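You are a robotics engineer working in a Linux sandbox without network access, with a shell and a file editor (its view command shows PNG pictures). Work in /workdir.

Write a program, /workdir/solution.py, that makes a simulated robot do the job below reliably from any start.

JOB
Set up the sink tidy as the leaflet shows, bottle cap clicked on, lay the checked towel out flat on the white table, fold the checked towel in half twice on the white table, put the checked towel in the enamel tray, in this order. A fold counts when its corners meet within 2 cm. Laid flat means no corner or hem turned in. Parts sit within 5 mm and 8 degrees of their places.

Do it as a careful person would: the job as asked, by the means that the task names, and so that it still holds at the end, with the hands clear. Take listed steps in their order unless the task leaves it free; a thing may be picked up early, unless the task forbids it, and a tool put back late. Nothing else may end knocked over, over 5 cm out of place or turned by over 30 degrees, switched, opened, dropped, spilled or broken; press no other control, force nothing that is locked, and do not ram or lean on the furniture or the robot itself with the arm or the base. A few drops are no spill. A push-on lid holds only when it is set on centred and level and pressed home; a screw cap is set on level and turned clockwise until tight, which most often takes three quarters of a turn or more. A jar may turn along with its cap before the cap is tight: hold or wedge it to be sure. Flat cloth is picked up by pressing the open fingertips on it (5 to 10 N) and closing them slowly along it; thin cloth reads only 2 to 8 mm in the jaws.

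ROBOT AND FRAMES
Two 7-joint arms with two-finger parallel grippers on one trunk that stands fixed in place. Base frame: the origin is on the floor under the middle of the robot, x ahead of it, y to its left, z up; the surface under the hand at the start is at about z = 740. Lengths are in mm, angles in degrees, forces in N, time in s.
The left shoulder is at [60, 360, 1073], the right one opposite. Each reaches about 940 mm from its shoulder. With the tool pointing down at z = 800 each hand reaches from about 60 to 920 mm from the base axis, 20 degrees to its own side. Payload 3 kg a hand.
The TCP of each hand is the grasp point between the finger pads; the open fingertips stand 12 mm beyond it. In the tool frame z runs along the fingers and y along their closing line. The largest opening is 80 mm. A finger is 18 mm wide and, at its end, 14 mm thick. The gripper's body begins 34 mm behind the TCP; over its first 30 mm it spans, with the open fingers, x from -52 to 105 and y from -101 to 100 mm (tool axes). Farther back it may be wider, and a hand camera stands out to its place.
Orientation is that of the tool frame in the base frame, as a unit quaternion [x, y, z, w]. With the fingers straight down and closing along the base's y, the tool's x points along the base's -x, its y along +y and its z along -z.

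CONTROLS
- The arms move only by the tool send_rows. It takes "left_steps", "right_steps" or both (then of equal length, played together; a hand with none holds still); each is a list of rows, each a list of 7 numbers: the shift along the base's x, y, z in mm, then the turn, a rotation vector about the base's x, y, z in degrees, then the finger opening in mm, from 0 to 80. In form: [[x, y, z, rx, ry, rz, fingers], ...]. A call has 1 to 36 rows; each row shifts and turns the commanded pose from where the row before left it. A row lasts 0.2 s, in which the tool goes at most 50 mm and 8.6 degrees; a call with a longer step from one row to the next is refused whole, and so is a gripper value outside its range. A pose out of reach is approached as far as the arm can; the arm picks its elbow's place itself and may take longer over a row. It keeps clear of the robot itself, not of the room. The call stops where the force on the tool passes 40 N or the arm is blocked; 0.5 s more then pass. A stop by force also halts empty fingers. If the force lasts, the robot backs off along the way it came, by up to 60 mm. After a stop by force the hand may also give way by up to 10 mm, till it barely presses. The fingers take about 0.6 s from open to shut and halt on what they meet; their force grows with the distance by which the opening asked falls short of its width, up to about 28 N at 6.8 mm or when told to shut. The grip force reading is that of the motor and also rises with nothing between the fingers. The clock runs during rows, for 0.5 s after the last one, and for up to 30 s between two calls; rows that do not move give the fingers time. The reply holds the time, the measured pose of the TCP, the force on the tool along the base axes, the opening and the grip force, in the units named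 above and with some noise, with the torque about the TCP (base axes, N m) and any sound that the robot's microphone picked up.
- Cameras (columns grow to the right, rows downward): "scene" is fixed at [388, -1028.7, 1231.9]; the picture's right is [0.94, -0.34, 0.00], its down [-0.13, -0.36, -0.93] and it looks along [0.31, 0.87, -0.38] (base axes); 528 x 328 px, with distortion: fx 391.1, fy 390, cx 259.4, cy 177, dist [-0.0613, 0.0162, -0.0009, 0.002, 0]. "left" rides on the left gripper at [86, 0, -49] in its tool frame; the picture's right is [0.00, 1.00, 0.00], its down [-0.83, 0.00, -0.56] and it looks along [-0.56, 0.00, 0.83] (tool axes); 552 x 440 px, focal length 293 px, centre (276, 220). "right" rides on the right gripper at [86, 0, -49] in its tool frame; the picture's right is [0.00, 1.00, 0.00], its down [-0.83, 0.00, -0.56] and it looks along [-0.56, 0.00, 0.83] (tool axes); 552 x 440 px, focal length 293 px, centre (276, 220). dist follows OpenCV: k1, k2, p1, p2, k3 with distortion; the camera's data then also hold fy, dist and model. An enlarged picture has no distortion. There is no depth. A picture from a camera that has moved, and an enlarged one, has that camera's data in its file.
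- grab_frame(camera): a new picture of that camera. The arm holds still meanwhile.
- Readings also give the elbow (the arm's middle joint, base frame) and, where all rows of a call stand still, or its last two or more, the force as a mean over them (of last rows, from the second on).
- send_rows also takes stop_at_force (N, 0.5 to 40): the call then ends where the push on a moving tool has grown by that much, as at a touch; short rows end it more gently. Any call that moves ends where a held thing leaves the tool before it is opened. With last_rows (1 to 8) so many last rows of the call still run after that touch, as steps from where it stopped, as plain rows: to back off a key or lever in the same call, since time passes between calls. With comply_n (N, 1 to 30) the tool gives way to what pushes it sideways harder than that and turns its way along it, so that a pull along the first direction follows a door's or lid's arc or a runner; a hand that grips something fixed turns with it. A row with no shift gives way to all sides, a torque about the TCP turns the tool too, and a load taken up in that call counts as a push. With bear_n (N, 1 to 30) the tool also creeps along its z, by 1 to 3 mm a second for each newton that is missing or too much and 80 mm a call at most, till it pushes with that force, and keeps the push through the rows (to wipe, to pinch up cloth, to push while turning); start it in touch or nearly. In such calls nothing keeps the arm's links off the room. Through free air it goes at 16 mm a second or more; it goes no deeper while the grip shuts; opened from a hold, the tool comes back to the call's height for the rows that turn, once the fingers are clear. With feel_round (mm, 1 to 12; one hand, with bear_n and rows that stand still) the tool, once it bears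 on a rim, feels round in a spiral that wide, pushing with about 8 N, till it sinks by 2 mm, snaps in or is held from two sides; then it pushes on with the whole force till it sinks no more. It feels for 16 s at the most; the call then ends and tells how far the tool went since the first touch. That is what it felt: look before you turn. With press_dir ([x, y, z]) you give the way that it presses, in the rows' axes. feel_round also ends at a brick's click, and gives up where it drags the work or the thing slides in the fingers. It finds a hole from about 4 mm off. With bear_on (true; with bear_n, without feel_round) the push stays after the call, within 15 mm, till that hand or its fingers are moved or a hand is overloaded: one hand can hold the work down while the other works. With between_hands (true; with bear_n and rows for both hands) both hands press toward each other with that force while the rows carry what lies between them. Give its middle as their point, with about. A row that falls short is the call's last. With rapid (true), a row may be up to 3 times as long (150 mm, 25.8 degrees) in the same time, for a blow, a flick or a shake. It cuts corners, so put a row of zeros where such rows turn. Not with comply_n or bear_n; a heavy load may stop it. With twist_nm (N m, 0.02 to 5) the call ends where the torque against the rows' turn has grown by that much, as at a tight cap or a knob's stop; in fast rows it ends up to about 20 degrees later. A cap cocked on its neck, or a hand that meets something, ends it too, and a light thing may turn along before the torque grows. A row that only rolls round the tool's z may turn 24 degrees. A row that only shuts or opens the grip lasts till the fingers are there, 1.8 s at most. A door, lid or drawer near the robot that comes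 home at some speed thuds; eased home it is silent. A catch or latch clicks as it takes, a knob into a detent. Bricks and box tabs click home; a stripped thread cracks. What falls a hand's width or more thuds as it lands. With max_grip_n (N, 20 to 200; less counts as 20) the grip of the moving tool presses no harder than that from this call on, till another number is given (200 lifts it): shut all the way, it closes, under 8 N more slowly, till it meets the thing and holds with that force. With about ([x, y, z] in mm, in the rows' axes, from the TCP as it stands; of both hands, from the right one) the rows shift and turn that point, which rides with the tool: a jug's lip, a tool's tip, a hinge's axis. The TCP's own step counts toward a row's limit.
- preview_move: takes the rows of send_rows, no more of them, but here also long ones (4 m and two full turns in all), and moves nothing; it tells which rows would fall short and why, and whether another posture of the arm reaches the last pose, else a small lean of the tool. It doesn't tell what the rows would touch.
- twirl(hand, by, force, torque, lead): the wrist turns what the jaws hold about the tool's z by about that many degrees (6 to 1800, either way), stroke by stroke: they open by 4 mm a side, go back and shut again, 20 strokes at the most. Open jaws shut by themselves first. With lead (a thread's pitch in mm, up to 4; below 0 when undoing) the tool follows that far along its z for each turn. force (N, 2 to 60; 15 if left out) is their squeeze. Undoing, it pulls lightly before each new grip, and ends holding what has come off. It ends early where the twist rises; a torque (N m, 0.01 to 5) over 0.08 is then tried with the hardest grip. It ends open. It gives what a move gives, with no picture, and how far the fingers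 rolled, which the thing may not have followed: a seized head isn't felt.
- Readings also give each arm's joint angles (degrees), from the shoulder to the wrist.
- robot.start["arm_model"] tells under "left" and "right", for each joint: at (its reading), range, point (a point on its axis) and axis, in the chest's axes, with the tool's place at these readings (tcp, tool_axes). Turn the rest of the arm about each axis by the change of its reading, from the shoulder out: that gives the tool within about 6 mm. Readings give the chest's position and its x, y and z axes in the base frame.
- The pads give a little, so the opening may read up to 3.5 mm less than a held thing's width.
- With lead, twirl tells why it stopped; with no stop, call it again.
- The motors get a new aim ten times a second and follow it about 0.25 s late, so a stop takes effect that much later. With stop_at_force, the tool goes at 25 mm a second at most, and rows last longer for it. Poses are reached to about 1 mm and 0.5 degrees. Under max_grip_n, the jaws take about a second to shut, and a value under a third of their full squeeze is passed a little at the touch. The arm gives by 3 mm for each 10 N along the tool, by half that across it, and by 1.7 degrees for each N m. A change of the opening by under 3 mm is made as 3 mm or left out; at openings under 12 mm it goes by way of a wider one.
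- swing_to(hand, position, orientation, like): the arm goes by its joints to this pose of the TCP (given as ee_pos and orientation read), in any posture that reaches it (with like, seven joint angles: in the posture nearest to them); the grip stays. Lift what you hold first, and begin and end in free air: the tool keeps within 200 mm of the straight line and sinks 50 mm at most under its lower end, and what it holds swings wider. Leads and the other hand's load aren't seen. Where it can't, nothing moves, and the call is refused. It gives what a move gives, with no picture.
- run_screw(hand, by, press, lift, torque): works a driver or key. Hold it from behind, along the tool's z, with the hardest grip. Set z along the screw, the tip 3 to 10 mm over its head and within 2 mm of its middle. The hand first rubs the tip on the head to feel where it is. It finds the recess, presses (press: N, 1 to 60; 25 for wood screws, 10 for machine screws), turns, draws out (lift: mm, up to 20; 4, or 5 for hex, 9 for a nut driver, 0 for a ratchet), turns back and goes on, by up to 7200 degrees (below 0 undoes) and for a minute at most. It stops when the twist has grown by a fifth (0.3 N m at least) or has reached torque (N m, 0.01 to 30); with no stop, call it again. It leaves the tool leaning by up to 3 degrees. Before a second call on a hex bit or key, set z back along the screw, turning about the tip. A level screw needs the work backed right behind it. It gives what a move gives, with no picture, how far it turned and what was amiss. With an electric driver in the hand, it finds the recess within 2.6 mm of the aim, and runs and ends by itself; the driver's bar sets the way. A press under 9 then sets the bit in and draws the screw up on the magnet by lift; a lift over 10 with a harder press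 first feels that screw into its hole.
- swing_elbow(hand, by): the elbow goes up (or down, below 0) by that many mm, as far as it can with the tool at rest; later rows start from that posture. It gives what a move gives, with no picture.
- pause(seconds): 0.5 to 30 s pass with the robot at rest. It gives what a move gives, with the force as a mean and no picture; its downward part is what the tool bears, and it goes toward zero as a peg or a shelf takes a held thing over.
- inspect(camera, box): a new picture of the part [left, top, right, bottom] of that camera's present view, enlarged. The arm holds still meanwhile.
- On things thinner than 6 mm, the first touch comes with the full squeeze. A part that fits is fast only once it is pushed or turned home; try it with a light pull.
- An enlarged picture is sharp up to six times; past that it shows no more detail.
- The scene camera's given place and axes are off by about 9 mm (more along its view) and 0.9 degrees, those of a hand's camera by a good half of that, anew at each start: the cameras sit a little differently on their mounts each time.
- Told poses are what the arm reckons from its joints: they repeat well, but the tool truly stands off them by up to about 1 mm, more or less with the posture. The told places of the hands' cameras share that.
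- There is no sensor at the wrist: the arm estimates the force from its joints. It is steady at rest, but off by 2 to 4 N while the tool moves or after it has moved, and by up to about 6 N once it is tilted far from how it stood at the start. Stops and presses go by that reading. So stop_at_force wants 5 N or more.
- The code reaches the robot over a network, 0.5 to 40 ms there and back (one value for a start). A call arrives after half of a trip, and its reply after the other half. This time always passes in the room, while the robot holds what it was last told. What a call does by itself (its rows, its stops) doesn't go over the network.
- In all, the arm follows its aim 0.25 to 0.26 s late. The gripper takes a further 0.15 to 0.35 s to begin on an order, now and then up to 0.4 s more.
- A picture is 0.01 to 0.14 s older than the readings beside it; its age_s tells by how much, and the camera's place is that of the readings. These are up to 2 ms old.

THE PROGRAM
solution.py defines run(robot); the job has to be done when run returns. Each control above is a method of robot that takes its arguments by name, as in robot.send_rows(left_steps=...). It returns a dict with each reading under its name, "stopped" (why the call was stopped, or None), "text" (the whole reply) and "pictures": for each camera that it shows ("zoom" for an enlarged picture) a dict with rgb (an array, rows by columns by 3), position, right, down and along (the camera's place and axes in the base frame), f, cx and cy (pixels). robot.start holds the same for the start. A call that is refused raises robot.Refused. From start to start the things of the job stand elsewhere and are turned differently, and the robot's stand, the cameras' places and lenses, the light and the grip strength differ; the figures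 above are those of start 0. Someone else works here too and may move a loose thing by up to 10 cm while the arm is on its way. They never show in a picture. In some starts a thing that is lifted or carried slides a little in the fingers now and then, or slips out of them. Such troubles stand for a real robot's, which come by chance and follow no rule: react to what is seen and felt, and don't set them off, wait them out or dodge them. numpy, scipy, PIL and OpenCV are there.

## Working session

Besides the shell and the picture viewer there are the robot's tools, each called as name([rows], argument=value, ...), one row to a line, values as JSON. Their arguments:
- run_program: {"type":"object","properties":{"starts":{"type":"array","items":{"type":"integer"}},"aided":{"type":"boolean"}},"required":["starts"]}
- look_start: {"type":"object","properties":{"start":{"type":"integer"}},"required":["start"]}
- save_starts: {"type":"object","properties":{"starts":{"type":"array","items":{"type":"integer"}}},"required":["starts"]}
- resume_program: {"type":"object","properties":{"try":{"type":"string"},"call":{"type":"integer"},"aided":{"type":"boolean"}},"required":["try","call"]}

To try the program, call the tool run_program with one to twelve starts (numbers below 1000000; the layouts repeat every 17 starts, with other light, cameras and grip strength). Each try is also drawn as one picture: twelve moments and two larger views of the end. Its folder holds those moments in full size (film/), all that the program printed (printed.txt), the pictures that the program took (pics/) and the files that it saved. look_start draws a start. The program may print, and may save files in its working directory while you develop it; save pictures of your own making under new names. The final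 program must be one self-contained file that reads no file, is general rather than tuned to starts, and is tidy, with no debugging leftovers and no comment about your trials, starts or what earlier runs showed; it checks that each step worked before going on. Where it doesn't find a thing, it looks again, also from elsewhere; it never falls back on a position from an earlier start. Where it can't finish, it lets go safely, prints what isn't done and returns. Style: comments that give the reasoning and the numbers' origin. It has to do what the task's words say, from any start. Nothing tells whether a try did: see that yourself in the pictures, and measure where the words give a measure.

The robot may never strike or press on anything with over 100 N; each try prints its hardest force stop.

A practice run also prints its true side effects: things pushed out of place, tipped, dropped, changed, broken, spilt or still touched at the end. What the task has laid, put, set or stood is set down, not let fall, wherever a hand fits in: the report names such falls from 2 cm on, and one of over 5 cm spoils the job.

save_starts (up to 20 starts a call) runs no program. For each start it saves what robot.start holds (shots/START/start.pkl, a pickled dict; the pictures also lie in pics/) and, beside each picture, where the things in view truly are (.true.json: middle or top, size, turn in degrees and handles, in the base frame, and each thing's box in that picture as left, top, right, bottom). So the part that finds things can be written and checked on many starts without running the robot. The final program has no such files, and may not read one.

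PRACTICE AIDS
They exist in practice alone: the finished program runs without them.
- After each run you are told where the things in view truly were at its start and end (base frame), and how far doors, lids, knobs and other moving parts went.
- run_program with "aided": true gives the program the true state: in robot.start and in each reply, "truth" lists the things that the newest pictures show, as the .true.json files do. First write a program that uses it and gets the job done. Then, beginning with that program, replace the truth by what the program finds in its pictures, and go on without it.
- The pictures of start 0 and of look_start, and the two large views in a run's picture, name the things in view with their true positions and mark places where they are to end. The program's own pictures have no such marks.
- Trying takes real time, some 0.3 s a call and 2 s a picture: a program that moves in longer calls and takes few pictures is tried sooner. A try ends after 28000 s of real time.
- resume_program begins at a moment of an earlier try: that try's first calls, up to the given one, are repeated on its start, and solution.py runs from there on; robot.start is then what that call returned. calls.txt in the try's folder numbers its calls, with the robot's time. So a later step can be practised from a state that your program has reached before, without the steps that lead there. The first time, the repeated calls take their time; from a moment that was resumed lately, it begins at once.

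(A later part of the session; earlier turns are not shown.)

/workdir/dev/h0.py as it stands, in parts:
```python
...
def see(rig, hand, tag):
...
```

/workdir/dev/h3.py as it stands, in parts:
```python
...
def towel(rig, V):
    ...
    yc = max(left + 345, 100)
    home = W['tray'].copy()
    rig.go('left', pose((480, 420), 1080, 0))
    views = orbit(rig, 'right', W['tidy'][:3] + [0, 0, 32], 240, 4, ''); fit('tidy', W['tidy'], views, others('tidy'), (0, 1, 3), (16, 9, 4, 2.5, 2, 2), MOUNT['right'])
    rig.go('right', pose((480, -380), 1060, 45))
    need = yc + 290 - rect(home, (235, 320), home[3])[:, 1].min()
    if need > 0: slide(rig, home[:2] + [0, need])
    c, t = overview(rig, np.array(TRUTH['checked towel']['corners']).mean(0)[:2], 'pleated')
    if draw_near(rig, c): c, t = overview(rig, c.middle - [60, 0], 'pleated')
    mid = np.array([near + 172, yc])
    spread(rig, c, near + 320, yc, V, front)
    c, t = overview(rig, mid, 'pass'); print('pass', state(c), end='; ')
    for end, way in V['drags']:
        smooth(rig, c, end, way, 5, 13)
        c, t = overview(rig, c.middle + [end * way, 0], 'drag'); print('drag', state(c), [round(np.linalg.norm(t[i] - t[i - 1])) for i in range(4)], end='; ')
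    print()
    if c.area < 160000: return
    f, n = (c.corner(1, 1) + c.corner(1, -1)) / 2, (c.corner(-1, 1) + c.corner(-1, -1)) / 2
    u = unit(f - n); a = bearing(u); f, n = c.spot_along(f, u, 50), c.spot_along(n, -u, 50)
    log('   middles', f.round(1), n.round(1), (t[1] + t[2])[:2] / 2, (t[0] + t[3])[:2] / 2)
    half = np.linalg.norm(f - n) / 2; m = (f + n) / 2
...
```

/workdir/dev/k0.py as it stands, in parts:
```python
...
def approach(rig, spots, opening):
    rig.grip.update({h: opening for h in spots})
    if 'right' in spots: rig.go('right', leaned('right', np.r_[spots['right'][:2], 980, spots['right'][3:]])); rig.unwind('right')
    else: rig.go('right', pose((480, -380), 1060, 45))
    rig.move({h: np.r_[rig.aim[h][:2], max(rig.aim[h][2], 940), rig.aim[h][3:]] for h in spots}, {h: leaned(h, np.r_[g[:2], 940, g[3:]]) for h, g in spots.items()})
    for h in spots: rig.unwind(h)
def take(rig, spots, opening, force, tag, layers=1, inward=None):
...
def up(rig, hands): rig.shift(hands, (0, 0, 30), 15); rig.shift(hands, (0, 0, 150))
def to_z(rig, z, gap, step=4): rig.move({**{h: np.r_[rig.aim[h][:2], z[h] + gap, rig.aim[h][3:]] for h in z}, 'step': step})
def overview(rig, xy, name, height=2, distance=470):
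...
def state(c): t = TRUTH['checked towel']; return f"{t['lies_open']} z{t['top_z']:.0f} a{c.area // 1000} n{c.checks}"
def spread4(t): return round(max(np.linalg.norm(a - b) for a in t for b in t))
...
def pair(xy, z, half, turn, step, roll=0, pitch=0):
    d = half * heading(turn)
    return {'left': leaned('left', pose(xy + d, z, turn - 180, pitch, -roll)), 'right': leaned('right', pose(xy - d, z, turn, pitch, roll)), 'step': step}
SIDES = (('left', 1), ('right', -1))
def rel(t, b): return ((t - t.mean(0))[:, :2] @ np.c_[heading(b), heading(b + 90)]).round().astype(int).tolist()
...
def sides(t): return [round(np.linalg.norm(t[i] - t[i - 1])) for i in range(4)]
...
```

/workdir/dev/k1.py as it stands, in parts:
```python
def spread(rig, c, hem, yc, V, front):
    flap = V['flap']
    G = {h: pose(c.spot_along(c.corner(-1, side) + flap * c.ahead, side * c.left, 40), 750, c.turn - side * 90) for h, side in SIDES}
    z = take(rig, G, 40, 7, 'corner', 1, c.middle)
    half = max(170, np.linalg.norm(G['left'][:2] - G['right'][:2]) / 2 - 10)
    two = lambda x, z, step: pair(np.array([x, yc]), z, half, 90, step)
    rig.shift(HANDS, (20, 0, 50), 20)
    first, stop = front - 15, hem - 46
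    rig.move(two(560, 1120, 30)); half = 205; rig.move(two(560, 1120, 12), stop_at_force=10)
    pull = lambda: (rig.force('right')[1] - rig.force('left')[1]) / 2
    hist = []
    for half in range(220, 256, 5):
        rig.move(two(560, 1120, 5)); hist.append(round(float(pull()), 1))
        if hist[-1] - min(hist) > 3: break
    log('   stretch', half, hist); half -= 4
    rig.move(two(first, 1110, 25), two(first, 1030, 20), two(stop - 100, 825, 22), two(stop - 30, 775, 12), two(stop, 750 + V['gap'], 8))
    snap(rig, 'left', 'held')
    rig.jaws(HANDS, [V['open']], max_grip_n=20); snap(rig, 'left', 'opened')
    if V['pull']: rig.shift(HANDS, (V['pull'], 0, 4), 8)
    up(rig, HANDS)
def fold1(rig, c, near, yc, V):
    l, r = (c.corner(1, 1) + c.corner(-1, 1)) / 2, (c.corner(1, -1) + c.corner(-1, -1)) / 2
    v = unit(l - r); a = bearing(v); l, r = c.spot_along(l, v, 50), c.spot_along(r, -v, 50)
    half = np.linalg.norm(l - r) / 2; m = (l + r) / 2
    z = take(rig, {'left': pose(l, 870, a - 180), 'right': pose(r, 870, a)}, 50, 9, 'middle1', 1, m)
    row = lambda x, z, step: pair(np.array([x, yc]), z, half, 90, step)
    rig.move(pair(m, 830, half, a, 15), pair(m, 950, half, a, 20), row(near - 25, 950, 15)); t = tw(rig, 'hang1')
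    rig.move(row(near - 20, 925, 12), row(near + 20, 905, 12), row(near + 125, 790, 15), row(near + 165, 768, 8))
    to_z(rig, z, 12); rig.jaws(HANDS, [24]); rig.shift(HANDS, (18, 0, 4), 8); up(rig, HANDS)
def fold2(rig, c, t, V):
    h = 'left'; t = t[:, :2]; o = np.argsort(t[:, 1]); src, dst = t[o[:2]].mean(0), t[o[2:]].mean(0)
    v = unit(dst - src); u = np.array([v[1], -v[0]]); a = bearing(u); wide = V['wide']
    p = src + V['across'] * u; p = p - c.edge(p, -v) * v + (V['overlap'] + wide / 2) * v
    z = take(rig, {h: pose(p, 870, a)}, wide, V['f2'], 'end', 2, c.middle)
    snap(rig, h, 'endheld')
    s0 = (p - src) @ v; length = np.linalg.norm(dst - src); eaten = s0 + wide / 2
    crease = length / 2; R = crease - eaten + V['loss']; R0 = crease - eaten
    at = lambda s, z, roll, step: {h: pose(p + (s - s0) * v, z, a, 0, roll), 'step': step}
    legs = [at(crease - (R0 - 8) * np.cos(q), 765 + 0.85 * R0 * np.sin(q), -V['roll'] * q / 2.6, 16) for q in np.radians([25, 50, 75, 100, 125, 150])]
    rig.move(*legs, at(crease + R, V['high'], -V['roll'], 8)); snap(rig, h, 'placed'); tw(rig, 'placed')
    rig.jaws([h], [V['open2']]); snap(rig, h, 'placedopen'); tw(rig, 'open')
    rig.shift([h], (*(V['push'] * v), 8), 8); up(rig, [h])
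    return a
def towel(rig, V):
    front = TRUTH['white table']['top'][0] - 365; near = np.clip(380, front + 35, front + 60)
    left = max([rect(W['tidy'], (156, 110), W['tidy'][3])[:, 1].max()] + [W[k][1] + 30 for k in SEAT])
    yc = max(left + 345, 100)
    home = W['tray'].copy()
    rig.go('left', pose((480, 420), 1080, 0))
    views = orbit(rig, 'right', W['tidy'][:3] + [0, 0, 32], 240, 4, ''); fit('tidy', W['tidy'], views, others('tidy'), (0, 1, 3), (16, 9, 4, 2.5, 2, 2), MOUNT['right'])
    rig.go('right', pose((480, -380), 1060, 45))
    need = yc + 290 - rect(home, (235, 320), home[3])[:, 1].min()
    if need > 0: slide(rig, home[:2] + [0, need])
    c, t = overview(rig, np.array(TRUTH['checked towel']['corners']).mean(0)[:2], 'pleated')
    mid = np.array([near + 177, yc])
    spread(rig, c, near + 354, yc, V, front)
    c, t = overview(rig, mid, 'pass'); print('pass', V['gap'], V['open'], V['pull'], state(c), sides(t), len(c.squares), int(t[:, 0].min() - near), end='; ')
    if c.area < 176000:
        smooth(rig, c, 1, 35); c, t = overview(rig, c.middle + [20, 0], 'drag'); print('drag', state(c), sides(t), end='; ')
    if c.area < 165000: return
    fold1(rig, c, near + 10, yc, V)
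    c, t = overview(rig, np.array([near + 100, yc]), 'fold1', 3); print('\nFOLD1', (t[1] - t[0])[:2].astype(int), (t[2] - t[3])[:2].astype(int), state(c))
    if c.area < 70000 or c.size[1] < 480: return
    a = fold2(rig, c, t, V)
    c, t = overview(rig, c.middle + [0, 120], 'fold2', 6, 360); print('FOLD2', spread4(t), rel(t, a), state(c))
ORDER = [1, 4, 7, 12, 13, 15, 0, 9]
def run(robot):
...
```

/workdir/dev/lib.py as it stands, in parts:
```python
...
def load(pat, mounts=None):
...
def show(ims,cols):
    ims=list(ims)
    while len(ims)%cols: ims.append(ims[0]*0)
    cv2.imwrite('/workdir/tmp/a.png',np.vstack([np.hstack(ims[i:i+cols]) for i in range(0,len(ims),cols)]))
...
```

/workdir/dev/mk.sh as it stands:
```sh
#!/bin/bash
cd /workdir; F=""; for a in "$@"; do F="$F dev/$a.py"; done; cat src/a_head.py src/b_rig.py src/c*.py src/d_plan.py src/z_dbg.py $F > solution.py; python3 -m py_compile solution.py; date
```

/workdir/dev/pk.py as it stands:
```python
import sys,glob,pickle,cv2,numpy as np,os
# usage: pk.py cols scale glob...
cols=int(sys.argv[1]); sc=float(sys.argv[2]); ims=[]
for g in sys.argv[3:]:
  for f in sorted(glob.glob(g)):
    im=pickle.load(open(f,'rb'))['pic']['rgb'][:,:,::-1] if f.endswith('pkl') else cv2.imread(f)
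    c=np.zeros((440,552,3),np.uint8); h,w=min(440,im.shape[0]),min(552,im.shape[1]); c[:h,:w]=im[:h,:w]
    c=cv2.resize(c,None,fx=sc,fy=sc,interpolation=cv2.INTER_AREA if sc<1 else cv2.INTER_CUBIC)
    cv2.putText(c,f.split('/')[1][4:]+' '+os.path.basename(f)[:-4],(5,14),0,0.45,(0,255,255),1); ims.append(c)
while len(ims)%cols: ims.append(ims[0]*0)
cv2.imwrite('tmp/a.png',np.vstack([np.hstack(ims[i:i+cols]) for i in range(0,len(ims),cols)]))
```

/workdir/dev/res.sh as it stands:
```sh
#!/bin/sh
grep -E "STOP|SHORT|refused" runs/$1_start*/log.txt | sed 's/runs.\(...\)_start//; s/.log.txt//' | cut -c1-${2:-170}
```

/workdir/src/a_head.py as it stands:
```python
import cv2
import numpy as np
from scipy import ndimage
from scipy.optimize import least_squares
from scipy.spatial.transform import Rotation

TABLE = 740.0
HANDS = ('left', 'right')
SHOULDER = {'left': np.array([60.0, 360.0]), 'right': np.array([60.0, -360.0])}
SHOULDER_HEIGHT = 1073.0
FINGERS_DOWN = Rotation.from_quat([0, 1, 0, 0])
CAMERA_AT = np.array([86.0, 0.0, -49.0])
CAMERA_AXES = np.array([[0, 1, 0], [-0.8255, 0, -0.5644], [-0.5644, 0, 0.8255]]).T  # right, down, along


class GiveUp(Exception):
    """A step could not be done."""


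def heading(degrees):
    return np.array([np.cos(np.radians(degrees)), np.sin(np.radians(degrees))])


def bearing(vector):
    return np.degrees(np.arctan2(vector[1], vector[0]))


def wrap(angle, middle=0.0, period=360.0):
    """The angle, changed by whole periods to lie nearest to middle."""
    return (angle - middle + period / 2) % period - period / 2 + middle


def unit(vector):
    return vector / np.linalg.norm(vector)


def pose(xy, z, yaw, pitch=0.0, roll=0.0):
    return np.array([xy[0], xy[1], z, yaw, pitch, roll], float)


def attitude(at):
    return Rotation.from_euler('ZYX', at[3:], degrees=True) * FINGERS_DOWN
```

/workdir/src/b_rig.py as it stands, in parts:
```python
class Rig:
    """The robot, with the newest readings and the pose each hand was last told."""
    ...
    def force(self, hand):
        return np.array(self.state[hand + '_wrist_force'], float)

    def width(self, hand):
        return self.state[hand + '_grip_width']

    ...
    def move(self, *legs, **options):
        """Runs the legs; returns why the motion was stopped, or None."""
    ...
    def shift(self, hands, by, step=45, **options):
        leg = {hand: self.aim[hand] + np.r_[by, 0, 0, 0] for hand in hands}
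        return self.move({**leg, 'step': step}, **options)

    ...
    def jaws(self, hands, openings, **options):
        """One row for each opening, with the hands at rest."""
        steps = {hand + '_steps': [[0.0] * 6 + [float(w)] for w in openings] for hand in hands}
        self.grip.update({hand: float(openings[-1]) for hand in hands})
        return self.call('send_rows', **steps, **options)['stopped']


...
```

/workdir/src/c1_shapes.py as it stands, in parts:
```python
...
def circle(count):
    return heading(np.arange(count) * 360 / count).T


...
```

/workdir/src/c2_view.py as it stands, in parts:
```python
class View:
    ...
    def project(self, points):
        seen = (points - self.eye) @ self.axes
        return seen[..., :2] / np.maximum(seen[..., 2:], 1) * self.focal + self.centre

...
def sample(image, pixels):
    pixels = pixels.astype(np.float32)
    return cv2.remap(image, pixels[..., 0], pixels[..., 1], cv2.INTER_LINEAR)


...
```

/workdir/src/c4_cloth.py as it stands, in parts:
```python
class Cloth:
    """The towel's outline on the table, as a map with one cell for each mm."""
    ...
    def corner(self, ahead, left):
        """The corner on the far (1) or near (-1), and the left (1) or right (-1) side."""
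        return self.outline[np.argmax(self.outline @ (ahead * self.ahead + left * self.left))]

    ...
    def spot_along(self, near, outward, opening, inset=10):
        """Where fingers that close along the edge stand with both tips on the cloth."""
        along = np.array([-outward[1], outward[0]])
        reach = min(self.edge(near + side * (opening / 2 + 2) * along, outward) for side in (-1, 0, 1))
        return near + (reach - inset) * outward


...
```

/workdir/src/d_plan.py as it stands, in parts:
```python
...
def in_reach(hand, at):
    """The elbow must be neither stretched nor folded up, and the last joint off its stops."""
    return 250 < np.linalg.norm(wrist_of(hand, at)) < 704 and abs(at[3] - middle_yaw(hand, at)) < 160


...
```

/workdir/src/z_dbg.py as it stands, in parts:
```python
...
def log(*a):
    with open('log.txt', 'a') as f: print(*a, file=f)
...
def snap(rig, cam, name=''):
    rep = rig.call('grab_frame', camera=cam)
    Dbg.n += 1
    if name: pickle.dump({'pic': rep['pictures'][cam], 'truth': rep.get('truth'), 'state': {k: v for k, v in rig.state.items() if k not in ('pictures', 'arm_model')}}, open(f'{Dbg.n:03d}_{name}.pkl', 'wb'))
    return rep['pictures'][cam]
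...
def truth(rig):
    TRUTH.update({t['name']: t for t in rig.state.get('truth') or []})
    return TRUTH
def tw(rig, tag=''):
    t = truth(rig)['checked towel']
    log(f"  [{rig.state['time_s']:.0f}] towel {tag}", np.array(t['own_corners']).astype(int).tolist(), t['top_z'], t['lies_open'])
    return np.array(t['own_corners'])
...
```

View /workdir/tmp/a.png

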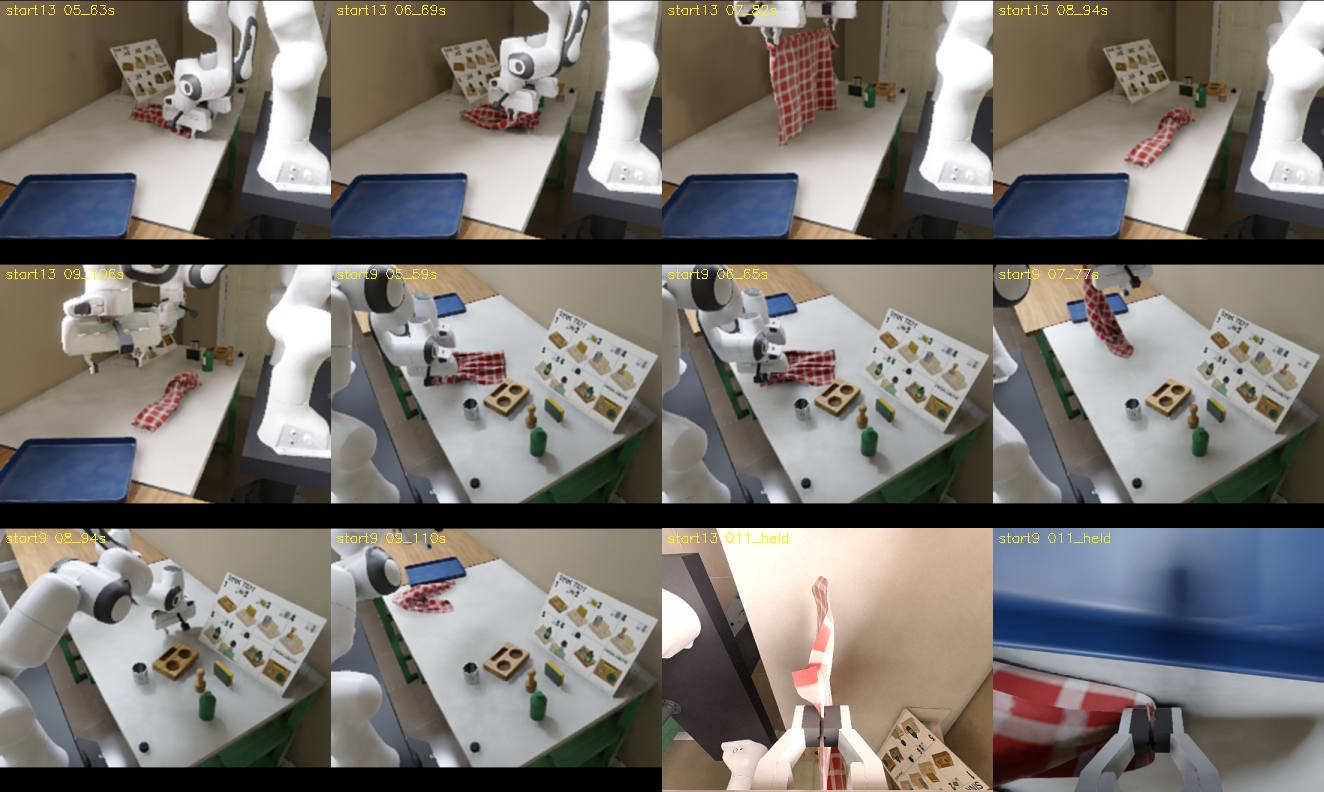

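```bash
cd /workdir; cat > tmp/q.py <<'E'
exec(open('dev/lib.py').read())
ims=[]
for s in (13,1,7):
    v=load(f'runs/025_start{s}/*pleated.pkl',{h:np.zeros(6) for h in HANDS})[0]
    t=np.array(v.truth['checked towel']['own_corners']); m=t.mean(0); u=unit((t[1]+t[2]-t[0]-t[3])[:2]); w=np.array([-u[1],u[0]])
    r,c=np.indices((800,560))/2.0
    P=m[:2]+(200-r)[...,None]*u+(140-c)[...,None]*w
    im=sample(v.rgb,v.project(np.dstack([P,np.full(r.shape,742)])))[:,:,::-1].astype(np.uint8).copy()
    for q in t: cv2.circle(im,(int((140-(q[:2]-m[:2])@w)*2),int((200-(q[:2]-m[:2])@u)*2)),4,(0,255,0),1)
    ims.append(im)
show(ims,3)
E
python3 tmp/q.py
```

```text
(no output)
```

View /workdir/tmp/a.png

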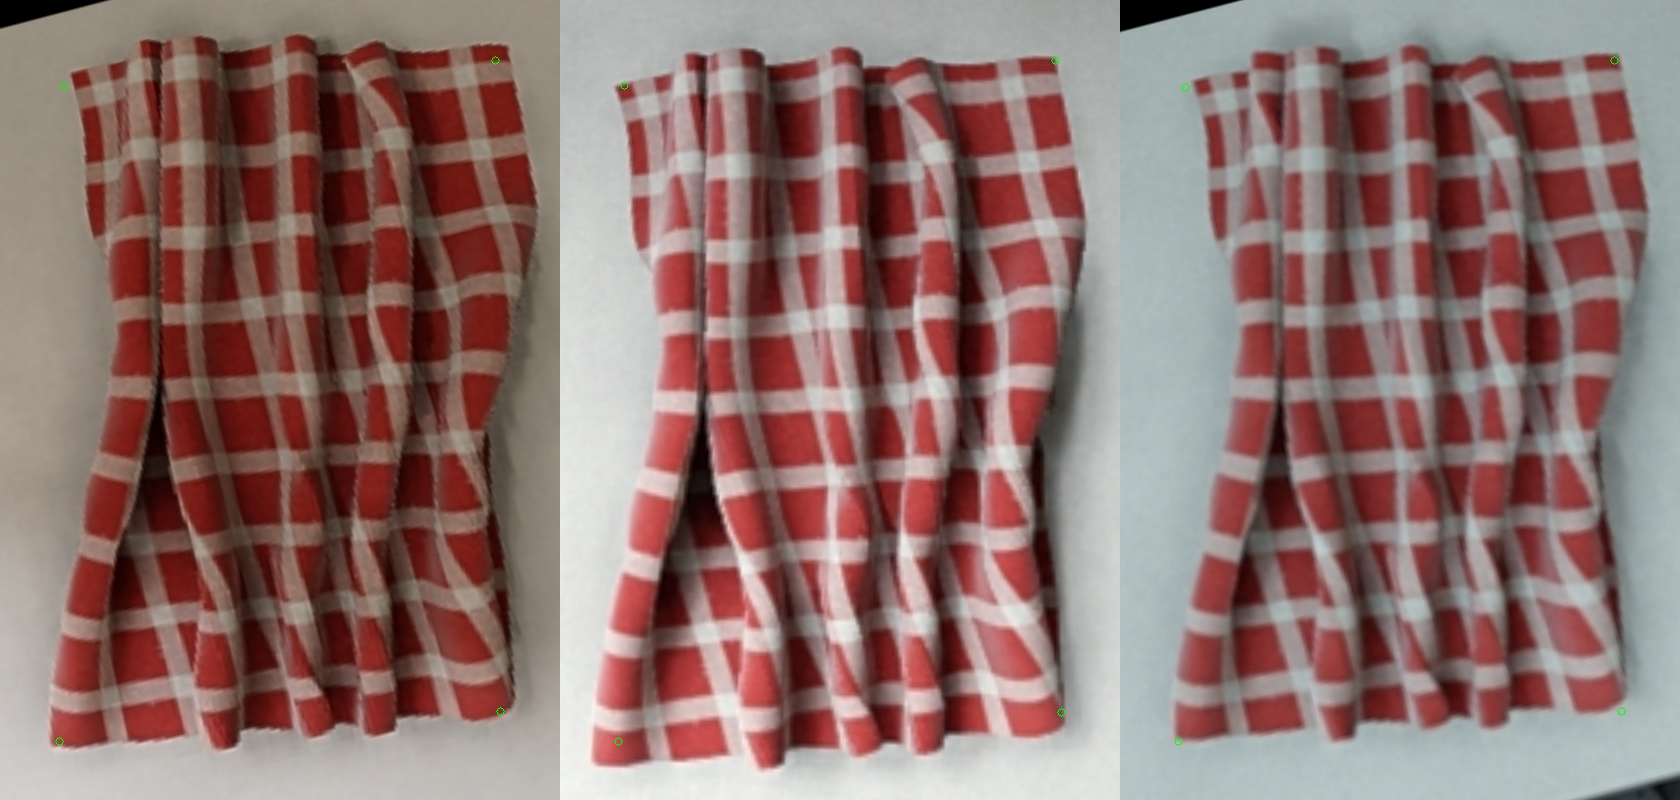

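```bash
cd /workdir; python3 - <<'E'
s=open('dev/k1.py').read()
a=s.index('def spread('); b=s.index('def fold1(')
s=s[:a]+'''def end_spots(c, end, flap): return {h: pose(c.spot_along(c.corner(end, side) - end * flap * c.ahead, side * c.left, 40), 750, c.turn - side * 90) for h, side in SIDES}
def draw_near(rig, c):
    G = end_spots(c, 1, 26)
    need = next(d for d in range(0, 300, 5) if all(in_reach(h, G[h] - [d - 12, 0, 0, 0, 0, 0]) for h in G))
    if need <= 12: return False
    p = (c.corner(-1, 1) + c.corner(-1, -1)) / 2 + 60 * c.ahead; h = 'right'
    approach(rig, {h: pose(p, 760, c.turn)}, 70)
    rig.move({h: pose(p, 810, c.turn)}, {h: pose(p, 760, c.turn), 'step': 15}); rig.jaws([h], [0], max_grip_n=20)
    rig.move({h: pose(p - [need + 5, 0], 766, c.turn), 'step': 15}); print('near', need, rig.width(h), end=' '); rig.jaws([h], [60], max_grip_n=200); up(rig, [h])
    return True
def spread(rig, c, end, hem, yc, V, front):
    G = end_spots(c, end, V['flap'])
    z = take(rig, G, 40, 7, 'corner', 1, c.middle)
    half = max(170, np.linalg.norm(G['left'][:2] - G['right'][:2]) / 2 - 10)
    two = lambda x, z, step: pair(np.array([x, yc]), z, half, 90, step)
    rig.shift(HANDS, (-20 * end, 0, 50), 20)
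    first, stop = front - 15, hem - 46
    if rig.move(two(560, 1120, 30)): raise GiveUp('lift')
    half = max(205, half - 10)
    if rig.move(two(560, 1120, 12), stop_at_force=10): raise GiveUp('stretch')
    pull = lambda: (rig.force('right')[1] - rig.force('left')[1]) / 2
    hist = []
    for half in range(max(220, int(half)), 256, 5):
        if rig.move(two(560, 1120, 5)): raise GiveUp('stretch2')
        hist.append(round(float(pull()), 1))
        if hist[-1] - min(hist) > 3: break
    log('   stretch', half, hist); half -= 4
    if min(rig.width(h) for h in HANDS) < 0.9: raise GiveUp('lost')
    rig.move(two(first, 1110, 25), two(first, 1030, 20), two(stop - 100, 825, 22), two(stop - 30, 775, 12), two(stop, 750 + V['gap'], 8))
    snap(rig, 'left', 'held')
    rig.jaws(HANDS, [V['open']], max_grip_n=20); snap(rig, 'left', 'opened')
    if V['pull']: rig.shift(HANDS, (V['pull'], 0, 4), 8)
    up(rig, HANDS)
'''+s[b:]
a=s.index("    spread(rig, c, near + 354"); b=s.index("    if c.area < 176000")
s=s[:a]+'''    if draw_near(rig, c): c, t = overview(rig, c.middle - [60, 0], 'pleated')
    for end in (1, -1):
        spread(rig, c, end, near + 354, yc, V if end < 0 else {**V, **V['first']}, front)
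        c, t = overview(rig, mid, 'pass'); print('pass', state(c), sides(t), len(c.squares), int(t[:, 0].min() - near), end='; ')
'''+s[b:]
s=s.replace("        towel(rig, V)\n","        V['first'] = dict(zip(('gap', 'open', 'pull'), ((14, 70, 0), (24, 70, 0), (34, 70, 0), (24, 70, -25))[k % 4]))\n        towel(rig, V)\n")
s=s.replace("ORDER = [1, 4, 7, 12, 13, 15, 0, 9]","ORDER = [1, 4, 7, 12, 13, 15, 0, 9]")
open('dev/k1.py','w').write(s)
E
dev/mk.sh h0 k0 k1
```

```text
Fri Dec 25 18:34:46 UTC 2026
```

run_program(starts=[1,4,7,12,13,15,0,9], aided=true)

```text
start 1: the program ran to its end; ended at 235 s after 126 calls; force stops 0; side effects: none; picture: runs/026_start1/film.png
truly, at the start (base frame, mm): sink tidy middle [646.0, -353.0, 756.0], turned 104.0 degrees; dish sponge middle [804.0, -208.0, 769.0], turned 76.0 degrees; brush cup middle [484.0, -126.0, 773.0], turned 142.0 degrees; pot brush middle [471.0, -431.0, 790.0], turned -110.0 degrees; soap bottle middle [797.0, -317.0, 797.0], turned 29.0 degrees; bottle cap middle [691.0, -201.0, 753.0], turned 121.0 degrees; checked towel middle [659.0, 128.0, 753.0], its own corners [[506.0, 11.0, 741.0], [832.0, 25.0, 741.0], [812.0, 240.0, 743.0], [484.0, 232.0, 741.0]], 39% lying open; white table top [775.0, 70.0, 740.0], turned 90.0 degrees; towel tray top [650.0, 488.0, 744.0], turned -78.0 degrees; enamel tray middle [650.0, 488.0, 754.0], turned -78.0 degrees
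truly, at the end (base frame, mm): sink tidy middle [646.0, -353.0, 756.0], turned 104.0 degrees; dish sponge middle [804.0, -208.0, 769.0], turned 76.0 degrees; brush cup middle [484.0, -126.0, 773.0], turned 142.0 degrees; pot brush middle [471.0, -431.0, 790.0], turned -110.0 degrees; soap bottle middle [797.0, -317.0, 797.0], turned 29.0 degrees; bottle cap middle [691.0, -201.0, 753.0], turned 121.0 degrees; checked towel middle [664.0, 262.0, 741.0], its own corners [[793.0, -5.0, 756.0], [485.0, 13.0, 741.0], [512.0, 525.0, 743.0], [794.0, 494.0, 743.0]], 91% lying open; white table top [775.0, 70.0, 740.0], turned 90.0 degrees; towel tray top [650.0, 687.0, 744.0], turned -78.0 degrees; enamel tray middle [650.0, 687.0, 754.0], turned -78.0 degrees
near 80 2.5 miss corner; pass 0.93 z766 a165 n132 [509, 339, 449, 260] 90 16; pass 0.91 z762 a153 n112 [494, 298, 514, 283] 74 12; drag 0.91 z756 a156 n115 [499, 309, 513, 284];

start 4: the program ran to its end; ended at 186 s after 100 calls; force stops 0; side effects: none; picture: runs/026_start4/film.png
truly, at the start (base frame, mm): sink tidy middle [568.0, -382.0, 756.0], turned -89.0 degrees; dish sponge middle [447.0, -419.0, 769.0], turned 113.0 degrees; brush cup middle [608.0, -208.0, 773.0], turned 59.0 degrees; pot brush middle [591.0, -505.0, 790.0], turned 111.0 degrees; soap bottle middle [777.0, -445.0, 797.0], turned -57.0 degrees; bottle cap middle [786.0, -341.0, 753.0], turned 35.0 degrees; checked towel middle [617.0, 6.0, 753.0], its own corners [[466.0, -114.0, 741.0], [791.0, -97.0, 741.0], [768.0, 119.0, 743.0], [440.0, 108.0, 741.0]], 40% lying open; white table top [775.0, 20.0, 740.0], turned 90.0 degrees; towel tray top [621.0, 330.0, 744.0], turned -92.0 degrees; enamel tray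 middle [621.0, 330.0, 754.0], turned -92.0 degrees
truly, at the end (base frame, mm): sink tidy middle [568.0, -382.0, 756.0], turned -89.0 degrees; dish sponge middle [447.0, -419.0, 769.0], turned 113.0 degrees; brush cup middle [608.0, -208.0, 773.0], turned 59.0 degrees; pot brush middle [591.0, -505.0, 790.0], turned 111.0 degrees; soap bottle middle [777.0, -445.0, 797.0], turned -57.0 degrees; bottle cap middle [786.0, -341.0, 753.0], turned 35.0 degrees; checked towel middle [655.0, 181.0, 741.0], its own corners [[791.0, -78.0, 759.0], [486.0, -75.0, 746.0], [489.0, 439.0, 741.0], [773.0, 424.0, 743.0]], 91% lying open; white table top [775.0, 20.0, 740.0], turned 90.0 degrees; towel tray top [621.0, 580.0, 744.0], turned -92.0 degrees; enamel tray middle [621.0, 580.0, 754.0], turned -92.0 degrees
pass 0.98 z758 a175 n140 [510, 347, 496, 345] 95 -6; pass 0.9 z775 a155 n113 [489, 307, 515, 285] 77 11; drag 0.91 z760 a156 n115 [503, 305, 514, 284];

start 7: the program ran to its end; ended at 196 s after 113 calls; force stops 1, the hardest at 40 N; side effects: none; picture: runs/026_start7/film.png
truly, at the start (base frame, mm): sink tidy middle [502.0, -379.0, 756.0], turned -31.0 degrees; dish sponge middle [674.0, -426.0, 769.0], turned 11.0 degrees; brush cup middle [532.0, -203.0, 773.0], turned -119.0 degrees; pot brush middle [433.0, -514.0, 790.0], turned 130.0 degrees; soap bottle middle [699.0, -209.0, 797.0], turned -104.0 degrees; bottle cap middle [743.0, -335.0, 753.0], turned -171.0 degrees; checked towel middle [579.0, 33.0, 753.0], its own corners [[400.0, -35.0, 741.0], [715.0, -116.0, 741.0], [758.0, 95.0, 746.0], [443.0, 183.0, 741.0]], 39% lying open; white table top [725.0, 20.0, 740.0], turned 90.0 degrees; towel tray top [568.0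, 336.0, 744.0], turned -77.0 degrees; enamel tray middle [568.0, 336.0, 754.0], turned -77.0 degrees
truly, at the end (base frame, mm): sink tidy middle [502.0, -379.0, 756.0], turned -31.0 degrees; dish sponge middle [674.0, -426.0, 769.0], turned 11.0 degrees; brush cup middle [532.0, -203.0, 773.0], turned -119.0 degrees; pot brush middle [433.0, -514.0, 790.0], turned 130.0 degrees; soap bottle middle [701.0, -209.0, 797.0], turned -104.0 degrees; bottle cap middle [743.0, -335.0, 753.0], turned -171.0 degrees; checked towel middle [619.0, 190.0, 741.0], its own corners [[733.0, -72.0, 748.0], [451.0, -64.0, 755.0], [454.0, 448.0, 741.0], [704.0, 431.0, 742.0]], 90% lying open; white table top [725.0, 20.0, 740.0], turned 90.0 degrees; towel tray top [569.0, 613.0, 744.0], turned -77.0 degrees; enamel tray middle [569.0, 613.0, 754.0], turned -77.0 degrees
pass 0.98 z772 a172 n137 [513, 350, 496, 319] 93 -2; miss corner; pass 0.9 z759 a155 n113 [502, 281, 511, 260] 75 23; drag 0.9 z756 a155 n113 [504, 282, 512, 251];

start 12: the program ran to its end; ended at 209 s after 121 calls; force stops 2, the hardest at 40 N; side effects: none; picture: runs/026_start12/film.png
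truly, at the start (base frame, mm): sink tidy middle [569.0, -488.0, 756.0], turned 111.0 degrees; dish sponge middle [574.0, -193.0, 769.0], turned 39.0 degrees; brush cup middle [502.0, -340.0, 773.0], turned 87.0 degrees; pot brush middle [410.0, -201.0, 790.0], turned -48.0 degrees; soap bottle middle [622.0, -300.0, 797.0], turned -16.0 degrees; bottle cap middle [409.0, -362.0, 753.0], turned 29.0 degrees; checked towel middle [635.0, 89.0, 753.0], its own corners [[447.0, 47.0, 741.0], [748.0, -78.0, 741.0], [820.0, 126.0, 743.0], [520.0, 257.0, 741.0]], 40% lying open; white table top [725.0, 20.0, 740.0], turned 90.0 degrees; towel tray top [602.0, 428.0, 744.0], turned -72.0 degrees; enamel tray middle [602.0, 428.0, 754.0], turned -72.0 degrees
truly, at the end (base frame, mm): sink tidy middle [569.0, -488.0, 756.0], turned 111.0 degrees; dish sponge middle [574.0, -193.0, 769.0], turned 39.0 degrees; brush cup middle [502.0, -340.0, 773.0], turned 87.0 degrees; pot brush middle [410.0, -201.0, 790.0], turned -48.0 degrees; soap bottle middle [622.0, -300.0, 797.0], turned -16.0 degrees; bottle cap middle [409.0, -362.0, 753.0], turned 29.0 degrees; checked towel middle [611.0, 201.0, 741.0], its own corners [[722.0, -63.0, 743.0], [444.0, -50.0, 755.0], [452.0, 458.0, 746.0], [702.0, 441.0, 743.0]], 89% lying open; white table top [725.0, 20.0, 740.0], turned 90.0 degrees; towel tray top [601.0, 633.0, 744.0], turned -72.0 degrees; enamel tray middle [601.0, 633.0, 754.0], turned -72.0 degrees
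pass 0.99 z751 a176 n140 [510, 348, 503, 343] 96 -7; miss corner; pass 0.86 z762 a155 n119 [501, 277, 505, 258] 74 16; drag 0.89 z756 a155 n111 [504, 279, 508, 251];

start 13: the program ran to its end; ended at 198 s after 111 calls; force stops 0; side effects: none; picture: runs/026_start13/film.png
truly, at the start (base frame, mm): sink tidy middle [422.0, -391.0, 756.0], turned -86.0 degrees; dish sponge middle [534.0, -273.0, 769.0], turned -12.0 degrees; brush cup middle [565.0, -406.0, 773.0], turned 86.0 degrees; pot brush middle [330.0, -244.0, 790.0], turned -163.0 degrees; soap bottle middle [418.0, -130.0, 797.0], turned 108.0 degrees; bottle cap middle [294.0, -412.0, 753.0], turned -124.0 degrees; checked towel middle [533.0, 79.0, 753.0], its own corners [[353.0, 10.0, 741.0], [668.0, -71.0, 741.0], [711.0, 141.0, 742.0], [395.0, 227.0, 741.0]], 39% lying open; white table top [625.0, 70.0, 740.0], turned 90.0 degrees; towel tray top [564.0, 404.0, 744.0], turned -69.0 degrees; enamel tray middle [564.0, 404.0, 754.0], turned -69.0 degrees; sink tidy leaflet middle [820.0, -266.0, 873.0], turned -98.0 degrees
truly, at the end (base frame, mm): sink tidy middle [422.0, -391.0, 756.0], turned -86.0 degrees; dish sponge middle [534.0, -273.0, 769.0], turned -12.0 degrees; brush cup middle [565.0, -406.0, 773.0], turned 86.0 degrees; pot brush middle [330.0, -244.0, 790.0], turned -163.0 degrees; soap bottle middle [418.0, -130.0, 797.0], turned 108.0 degrees; bottle cap middle [294.0, -412.0, 753.0], turned -124.0 degrees; checked towel middle [542.0, 266.0, 742.0], its own corners [[646.0, 6.0, 753.0], [390.0, 3.0, 755.0], [368.0, 516.0, 742.0], [646.0, 513.0, 746.0]], 88% lying open; white table top [625.0, 70.0, 740.0], turned 90.0 degrees; towel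 tray top [565.0, 703.0, 744.0], turned -69.0 degrees; enamel tray middle [565.0, 703.0, 754.0], turned -69.0 degrees
pass 0.94 z761 a169 n133 [472, 340, 505, 339] 92 9; miss corner; pass 0.88 z764 a157 n118 [499, 253, 513, 274] 72 15; drag 0.88 z757 a158 n118 [507, 256, 514, 278];

start 15: the program ran to its end; ended at 227 s after 124 calls; force stops 0; side effects: none; picture: runs/026_start15/film.png
truly, at the start (base frame, mm): sink tidy middle [461.0, -420.0, 756.0], turned -55.0 degrees; dish sponge middle [648.0, -459.0, 769.0], turned 70.0 degrees; brush cup middle [460.0, -197.0, 773.0], turned -39.0 degrees; pot brush middle [680.0, -266.0, 790.0], turned 75.0 degrees; soap bottle middle [771.0, -427.0, 797.0], turned -33.0 degrees; bottle cap middle [616.0, -207.0, 753.0], turned 78.0 degrees; checked towel middle [589.0, 123.0, 753.0], its own corners [[475.0, -31.0, 741.0], [784.0, 72.0, 741.0], [708.0, 272.0, 743.0], [391.0, 177.0, 741.0]], 39% lying open; white table top [725.0, 70.0, 740.0], turned 90.0 degrees; towel tray top [685.0, 453.0, 744.0], turned -88.0 degrees; enamel tray middle [685.0, 453.0, 754.0], turned -88.0 degrees
truly, at the end (base frame, mm): sink tidy middle [461.0, -420.0, 756.0], turned -55.0 degrees; dish sponge middle [648.0, -459.0, 769.0], turned 70.0 degrees; brush cup middle [457.0, -196.0, 773.0], turned -40.0 degrees; pot brush middle [680.0, -266.0, 790.0], turned 75.0 degrees; soap bottle middle [771.0, -427.0, 797.0], turned -33.0 degrees; bottle cap middle [616.0, -207.0, 753.0], turned 78.0 degrees; checked towel middle [607.0, 193.0, 741.0], its own corners [[738.0, -69.0, 754.0], [443.0, -62.0, 743.0], [441.0, 449.0, 741.0], [727.0, 432.0, 754.0]], 91% lying open; white table top [725.0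, 70.0, 740.0], turned 90.0 degrees; towel tray top [686.0, 592.0, 744.0], turned -88.0 degrees; enamel tray middle [686.0, 592.0, 754.0], turned -88.0 degrees
near 55 4.3 pass 0.99 z756 a177 n139 [515, 343, 496, 347] 95 -6; miss corner; pass 0.9 z760 a156 n114 [498, 299, 508, 289] 75 11; drag 0.91 z756 a156 n113 [501, 295, 511, 287];

start 0: the program ran to its end; ended at 190 s after 112 calls; force stops 6, the hardest at 40 N; side effects: none; picture: runs/026_start0/film.png
truly, at the start (base frame, mm): sink tidy middle [501.0, -283.0, 756.0], turned 154.0 degrees; dish sponge middle [700.0, -323.0, 769.0], turned -46.0 degrees; brush cup middle [405.0, -141.0, 773.0], turned -103.0 degrees; pot brush middle [437.0, -440.0, 790.0], turned 97.0 degrees; soap bottle middle [525.0, -425.0, 797.0], turned -146.0 degrees; bottle cap middle [484.0, -151.0, 753.0], turned 22.0 degrees; checked towel middle [543.0, 118.0, 753.0], its own corners [[408.0, -19.0, 741.0], [729.0, 38.0, 741.0], [683.0, 244.0, 741.0], [356.0, 197.0, 741.0]], 39% lying open; white table top [675.0, 70.0, 740.0], turned 90.0 degrees; towel tray top [580.0, 492.0, 744.0], turned -73.0 degrees; sink tidy leaflet middle [865.0, -258.0, 873.0], turned -86.0 degrees; enamel tray middle [580.0, 492.0, 754.0], turned -73.0 degrees
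truly, at the end (base frame, mm): sink tidy middle [501.0, -283.0, 756.0], turned 154.0 degrees; dish sponge middle [700.0, -323.0, 769.0], turned -46.0 degrees; brush cup middle [405.0, -141.0, 773.0], turned -103.0 degrees; pot brush middle [437.0, -440.0, 790.0], turned 97.0 degrees; soap bottle middle [525.0, -425.0, 797.0], turned -146.0 degrees; bottle cap middle [484.0, -151.0, 753.0], turned 22.0 degrees; checked towel middle [580.0, 246.0, 741.0], its own corners [[705.0, -14.0, 745.0], [421.0, -11.0, 741.0], [410.0, 496.0, 746.0], [685.0, 487.0, 743.0]], 90% lying open; white table top [675.0, 70.0, 740.0], turned 90.0 degrees; towel tray top [579.0, 683.0, 744.0], turned -73.0 degrees; enamel tray middle [579.0, 683.0, 754.0], turned -73.0 degrees
pass 0.99 z760 a176 n139 [507, 332, 497, 344] 96 13; pass 0.91 z763 a156 n116 [508, 295, 509, 270] 76 8; drag 0.9 z751 a156 n113 [501, 284, 507, 275];

start 9: the program ran to its end; ended at 217 s after 130 calls; force stops 5, the hardest at 40 N; side effects: none; picture: runs/026_start9/film.png
truly, at the start (base frame, mm): sink tidy middle [607.0, -199.0, 756.0], turned 22.0 degrees; dish sponge middle [711.0, -361.0, 769.0], turned 92.0 degrees; brush cup middle [454.0, -204.0, 773.0], turned 21.0 degrees; pot brush middle [613.0, -357.0, 790.0], turned 174.0 degrees; soap bottle middle [570.0, -459.0, 797.0], turned 115.0 degrees; bottle cap middle [339.0, -458.0, 753.0], turned 97.0 degrees; checked towel middle [565.0, 65.0, 753.0], its own corners [[374.0, 39.0, 741.0], [664.0, -111.0, 741.0], [754.0, 87.0, 743.0], [465.0, 242.0, 741.0]], 39% lying open; white table top [675.0, 20.0, 740.0], turned 90.0 degrees; towel tray top [630.0, 354.0, 744.0], turned -98.0 degrees; sink tidy leaflet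 middle [891.0, -318.0, 873.0], turned -80.0 degrees; enamel tray middle [630.0, 354.0, 754.0], turned -98.0 degrees
truly, at the end (base frame, mm): sink tidy middle [607.0, -199.0, 756.0], turned 22.0 degrees; dish sponge middle [711.0, -361.0, 769.0], turned 92.0 degrees; brush cup middle [454.0, -204.0, 773.0], turned 21.0 degrees; pot brush middle [613.0, -357.0, 790.0], turned 174.0 degrees; soap bottle middle [570.0, -459.0, 797.0], turned 115.0 degrees; bottle cap middle [339.0, -458.0, 753.0], turned 97.0 degrees; checked towel middle [587.0, 234.0, 741.0], its own corners [[708.0, -30.0, 752.0], [423.0, -25.0, 741.0], [417.0, 488.0, 741.0], [692.0, 476.0, 743.0]], 91% lying open; white table top [675.0, 20.0, 740.0], turned 90.0 degrees; towel tray top [629.0, 655.0, 744.0], turned -98.0 degrees; enamel tray middle [629.0, 655.0, 754.0], turned -98.0 degrees
pass 0.95 z771 a169 n135 [509, 343, 504, 313] 93 11; miss corner; pass 0.89 z767 a152 n108 [500, 276, 510, 274] 73 14; drag 0.91 z756 a154 n110 [506, 285, 513, 275];
```

```bash
cd /workdir; dev/res.sh 026 200 | grep STOP | awk -F: '!s[$1]++'; python3 dev/pk.py 6 0.55 'runs/026_start4/*held.pkl' 'runs/026_start4/*opened.pkl' 'runs/026_start4/*pass.pkl' 'runs/026_start12/*held.pkl' 'runs/026_start12/*opened.pkl' 'runs/026_start12/*pass.pkl' 'runs/026_start15/*held.pkl' 'runs/026_start15/*opened.pkl' 'runs/026_start15/*pass.pkl' 'runs/026_start0/*held.pkl' 'runs/026_start0/*opened.pkl' 'runs/026_start0/*pass.pkl'
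```

```text
0:   STOP stopped in row 1 (left hand): the force on the tool passed its limit at 40 N (the readings [[417.0, 463.0, 755.0, -91.0, 0.0, 0.0], [406.0, -17.0, 754.0, 89.0, 0.0, -0.0]]
12:   STOP stopped in row 2 (left hand): the force on the tool passed its limit at 40 N (the readings [[432.0, 423.0, 754.0, -91.0, 0.0, 0.0]]
15:   STOP stopped in row 3 (left hand): the held thing left the tool; the commanded pose is now the  [[418.0, 392.0, 771.0, -88.0, -0.0, -0.0], [442.0, -97.0, 770.0, 93.0, 0.0, -0.0]]
9:   STOP stopped in row 2 (left hand): the force on the tool passed its limit at 40 N (the readings [[420.0, -26.0, 754.0, 91.0, -0.0, 0.0]]
```

View /workdir/tmp/a.png

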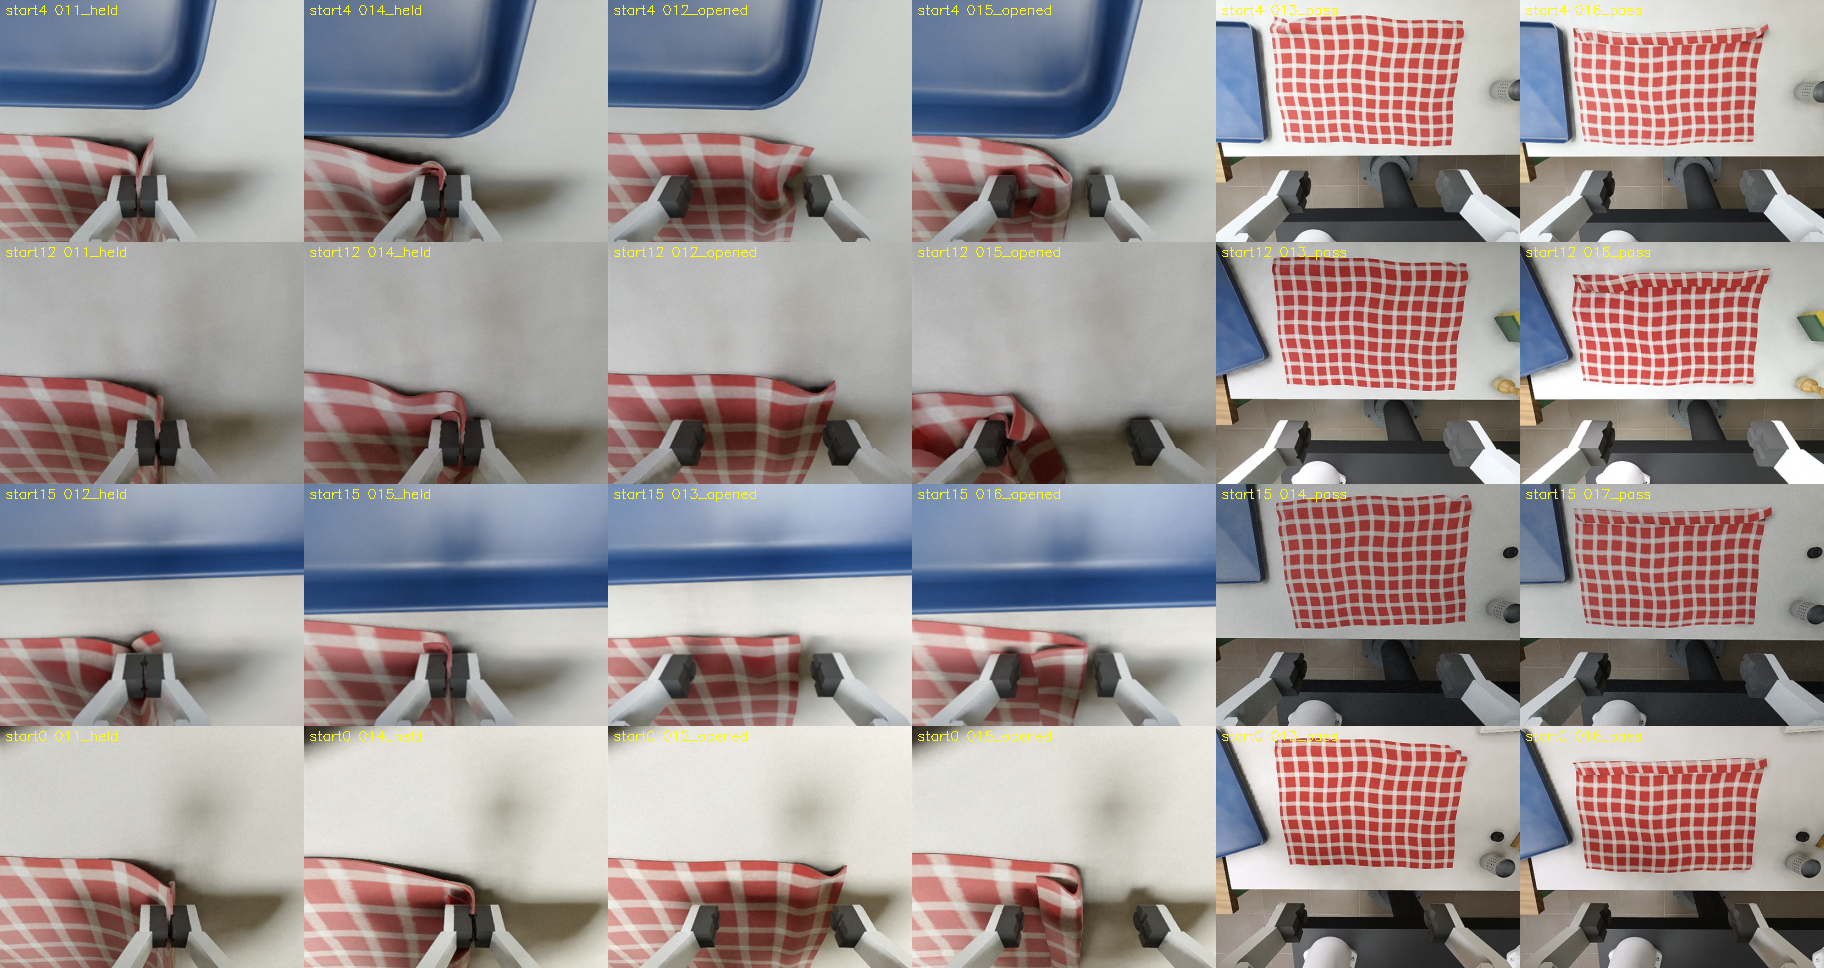

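```bash
cd /workdir; python3 - <<'E'
s=open('dev/k1.py').read()
a=s.index('def fold2(')
open('dev/k2.py','w').write(s[:a]+'''
def look(rig, xy, name, height=3, distance=470):
    return overview(rig, np.array(xy, float), name, height, distance)
def hang_fold(rig, t, shift, yaw, name):
    """single hand; top is the half on the side the hand moves away from"""
    h = 'left'; t = t[:, :2]; o = np.argsort(t[:, 1]); src, dst = t[o[:2]].mean(0), t[o[2:]].mean(0)
    v = unit(dst - src); u = np.array([v[1], -v[0]]); a = bearing(u)
    p = (src + dst) / 2 + 86 * u + shift * v
    z = take(rig, {h: pose(p, 870, a + yaw)}, 80, 17, 'centre', 2, p + 10 * u)
    at = lambda s, z, step: {h: pose(p + s * v, z, a + yaw), 'step': step}
    rig.move(at(0, 830, 15), at(0, 1020, 20), at(-170, 1020, 15)); snap(rig, 'scene', 'hang2'); t = tw(rig, 'hang2'); print('hang', rel(t, a), t[:, 2] - t[:, 2].min(), end=' ')
    rig.move(at(-150, 985, 12), at(-110, 965, 12), at(60, 795, 15), at(100, 772, 8))
    to_z(rig, z, 14); rig.jaws([h], [30]); rig.shift([h], (*(45 * v), 4), 8); up(rig, [h])
    c, t = look(rig, p, name, 6, 360); print('FOLD2', spread4(t), rel(t, a), state(c))
''')
E
cat > dev/r.py <<'E'
def run(robot):
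    rig = Rig(robot); truth(rig)
    c = Cloth(see(rig, 'right', ''), 2)
    fold1(rig, c, 400, 240, {})
    c, t = look(rig, (490, 240), 'fold1'); print('FOLD1', (t[1] - t[0])[:2], (t[2] - t[3])[:2], state(c))
    hang_fold(rig, t, 0, 0, 'fold2')
E
dev/mk.sh h0 k0 k2 r
```

```text
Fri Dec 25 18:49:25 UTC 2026
```

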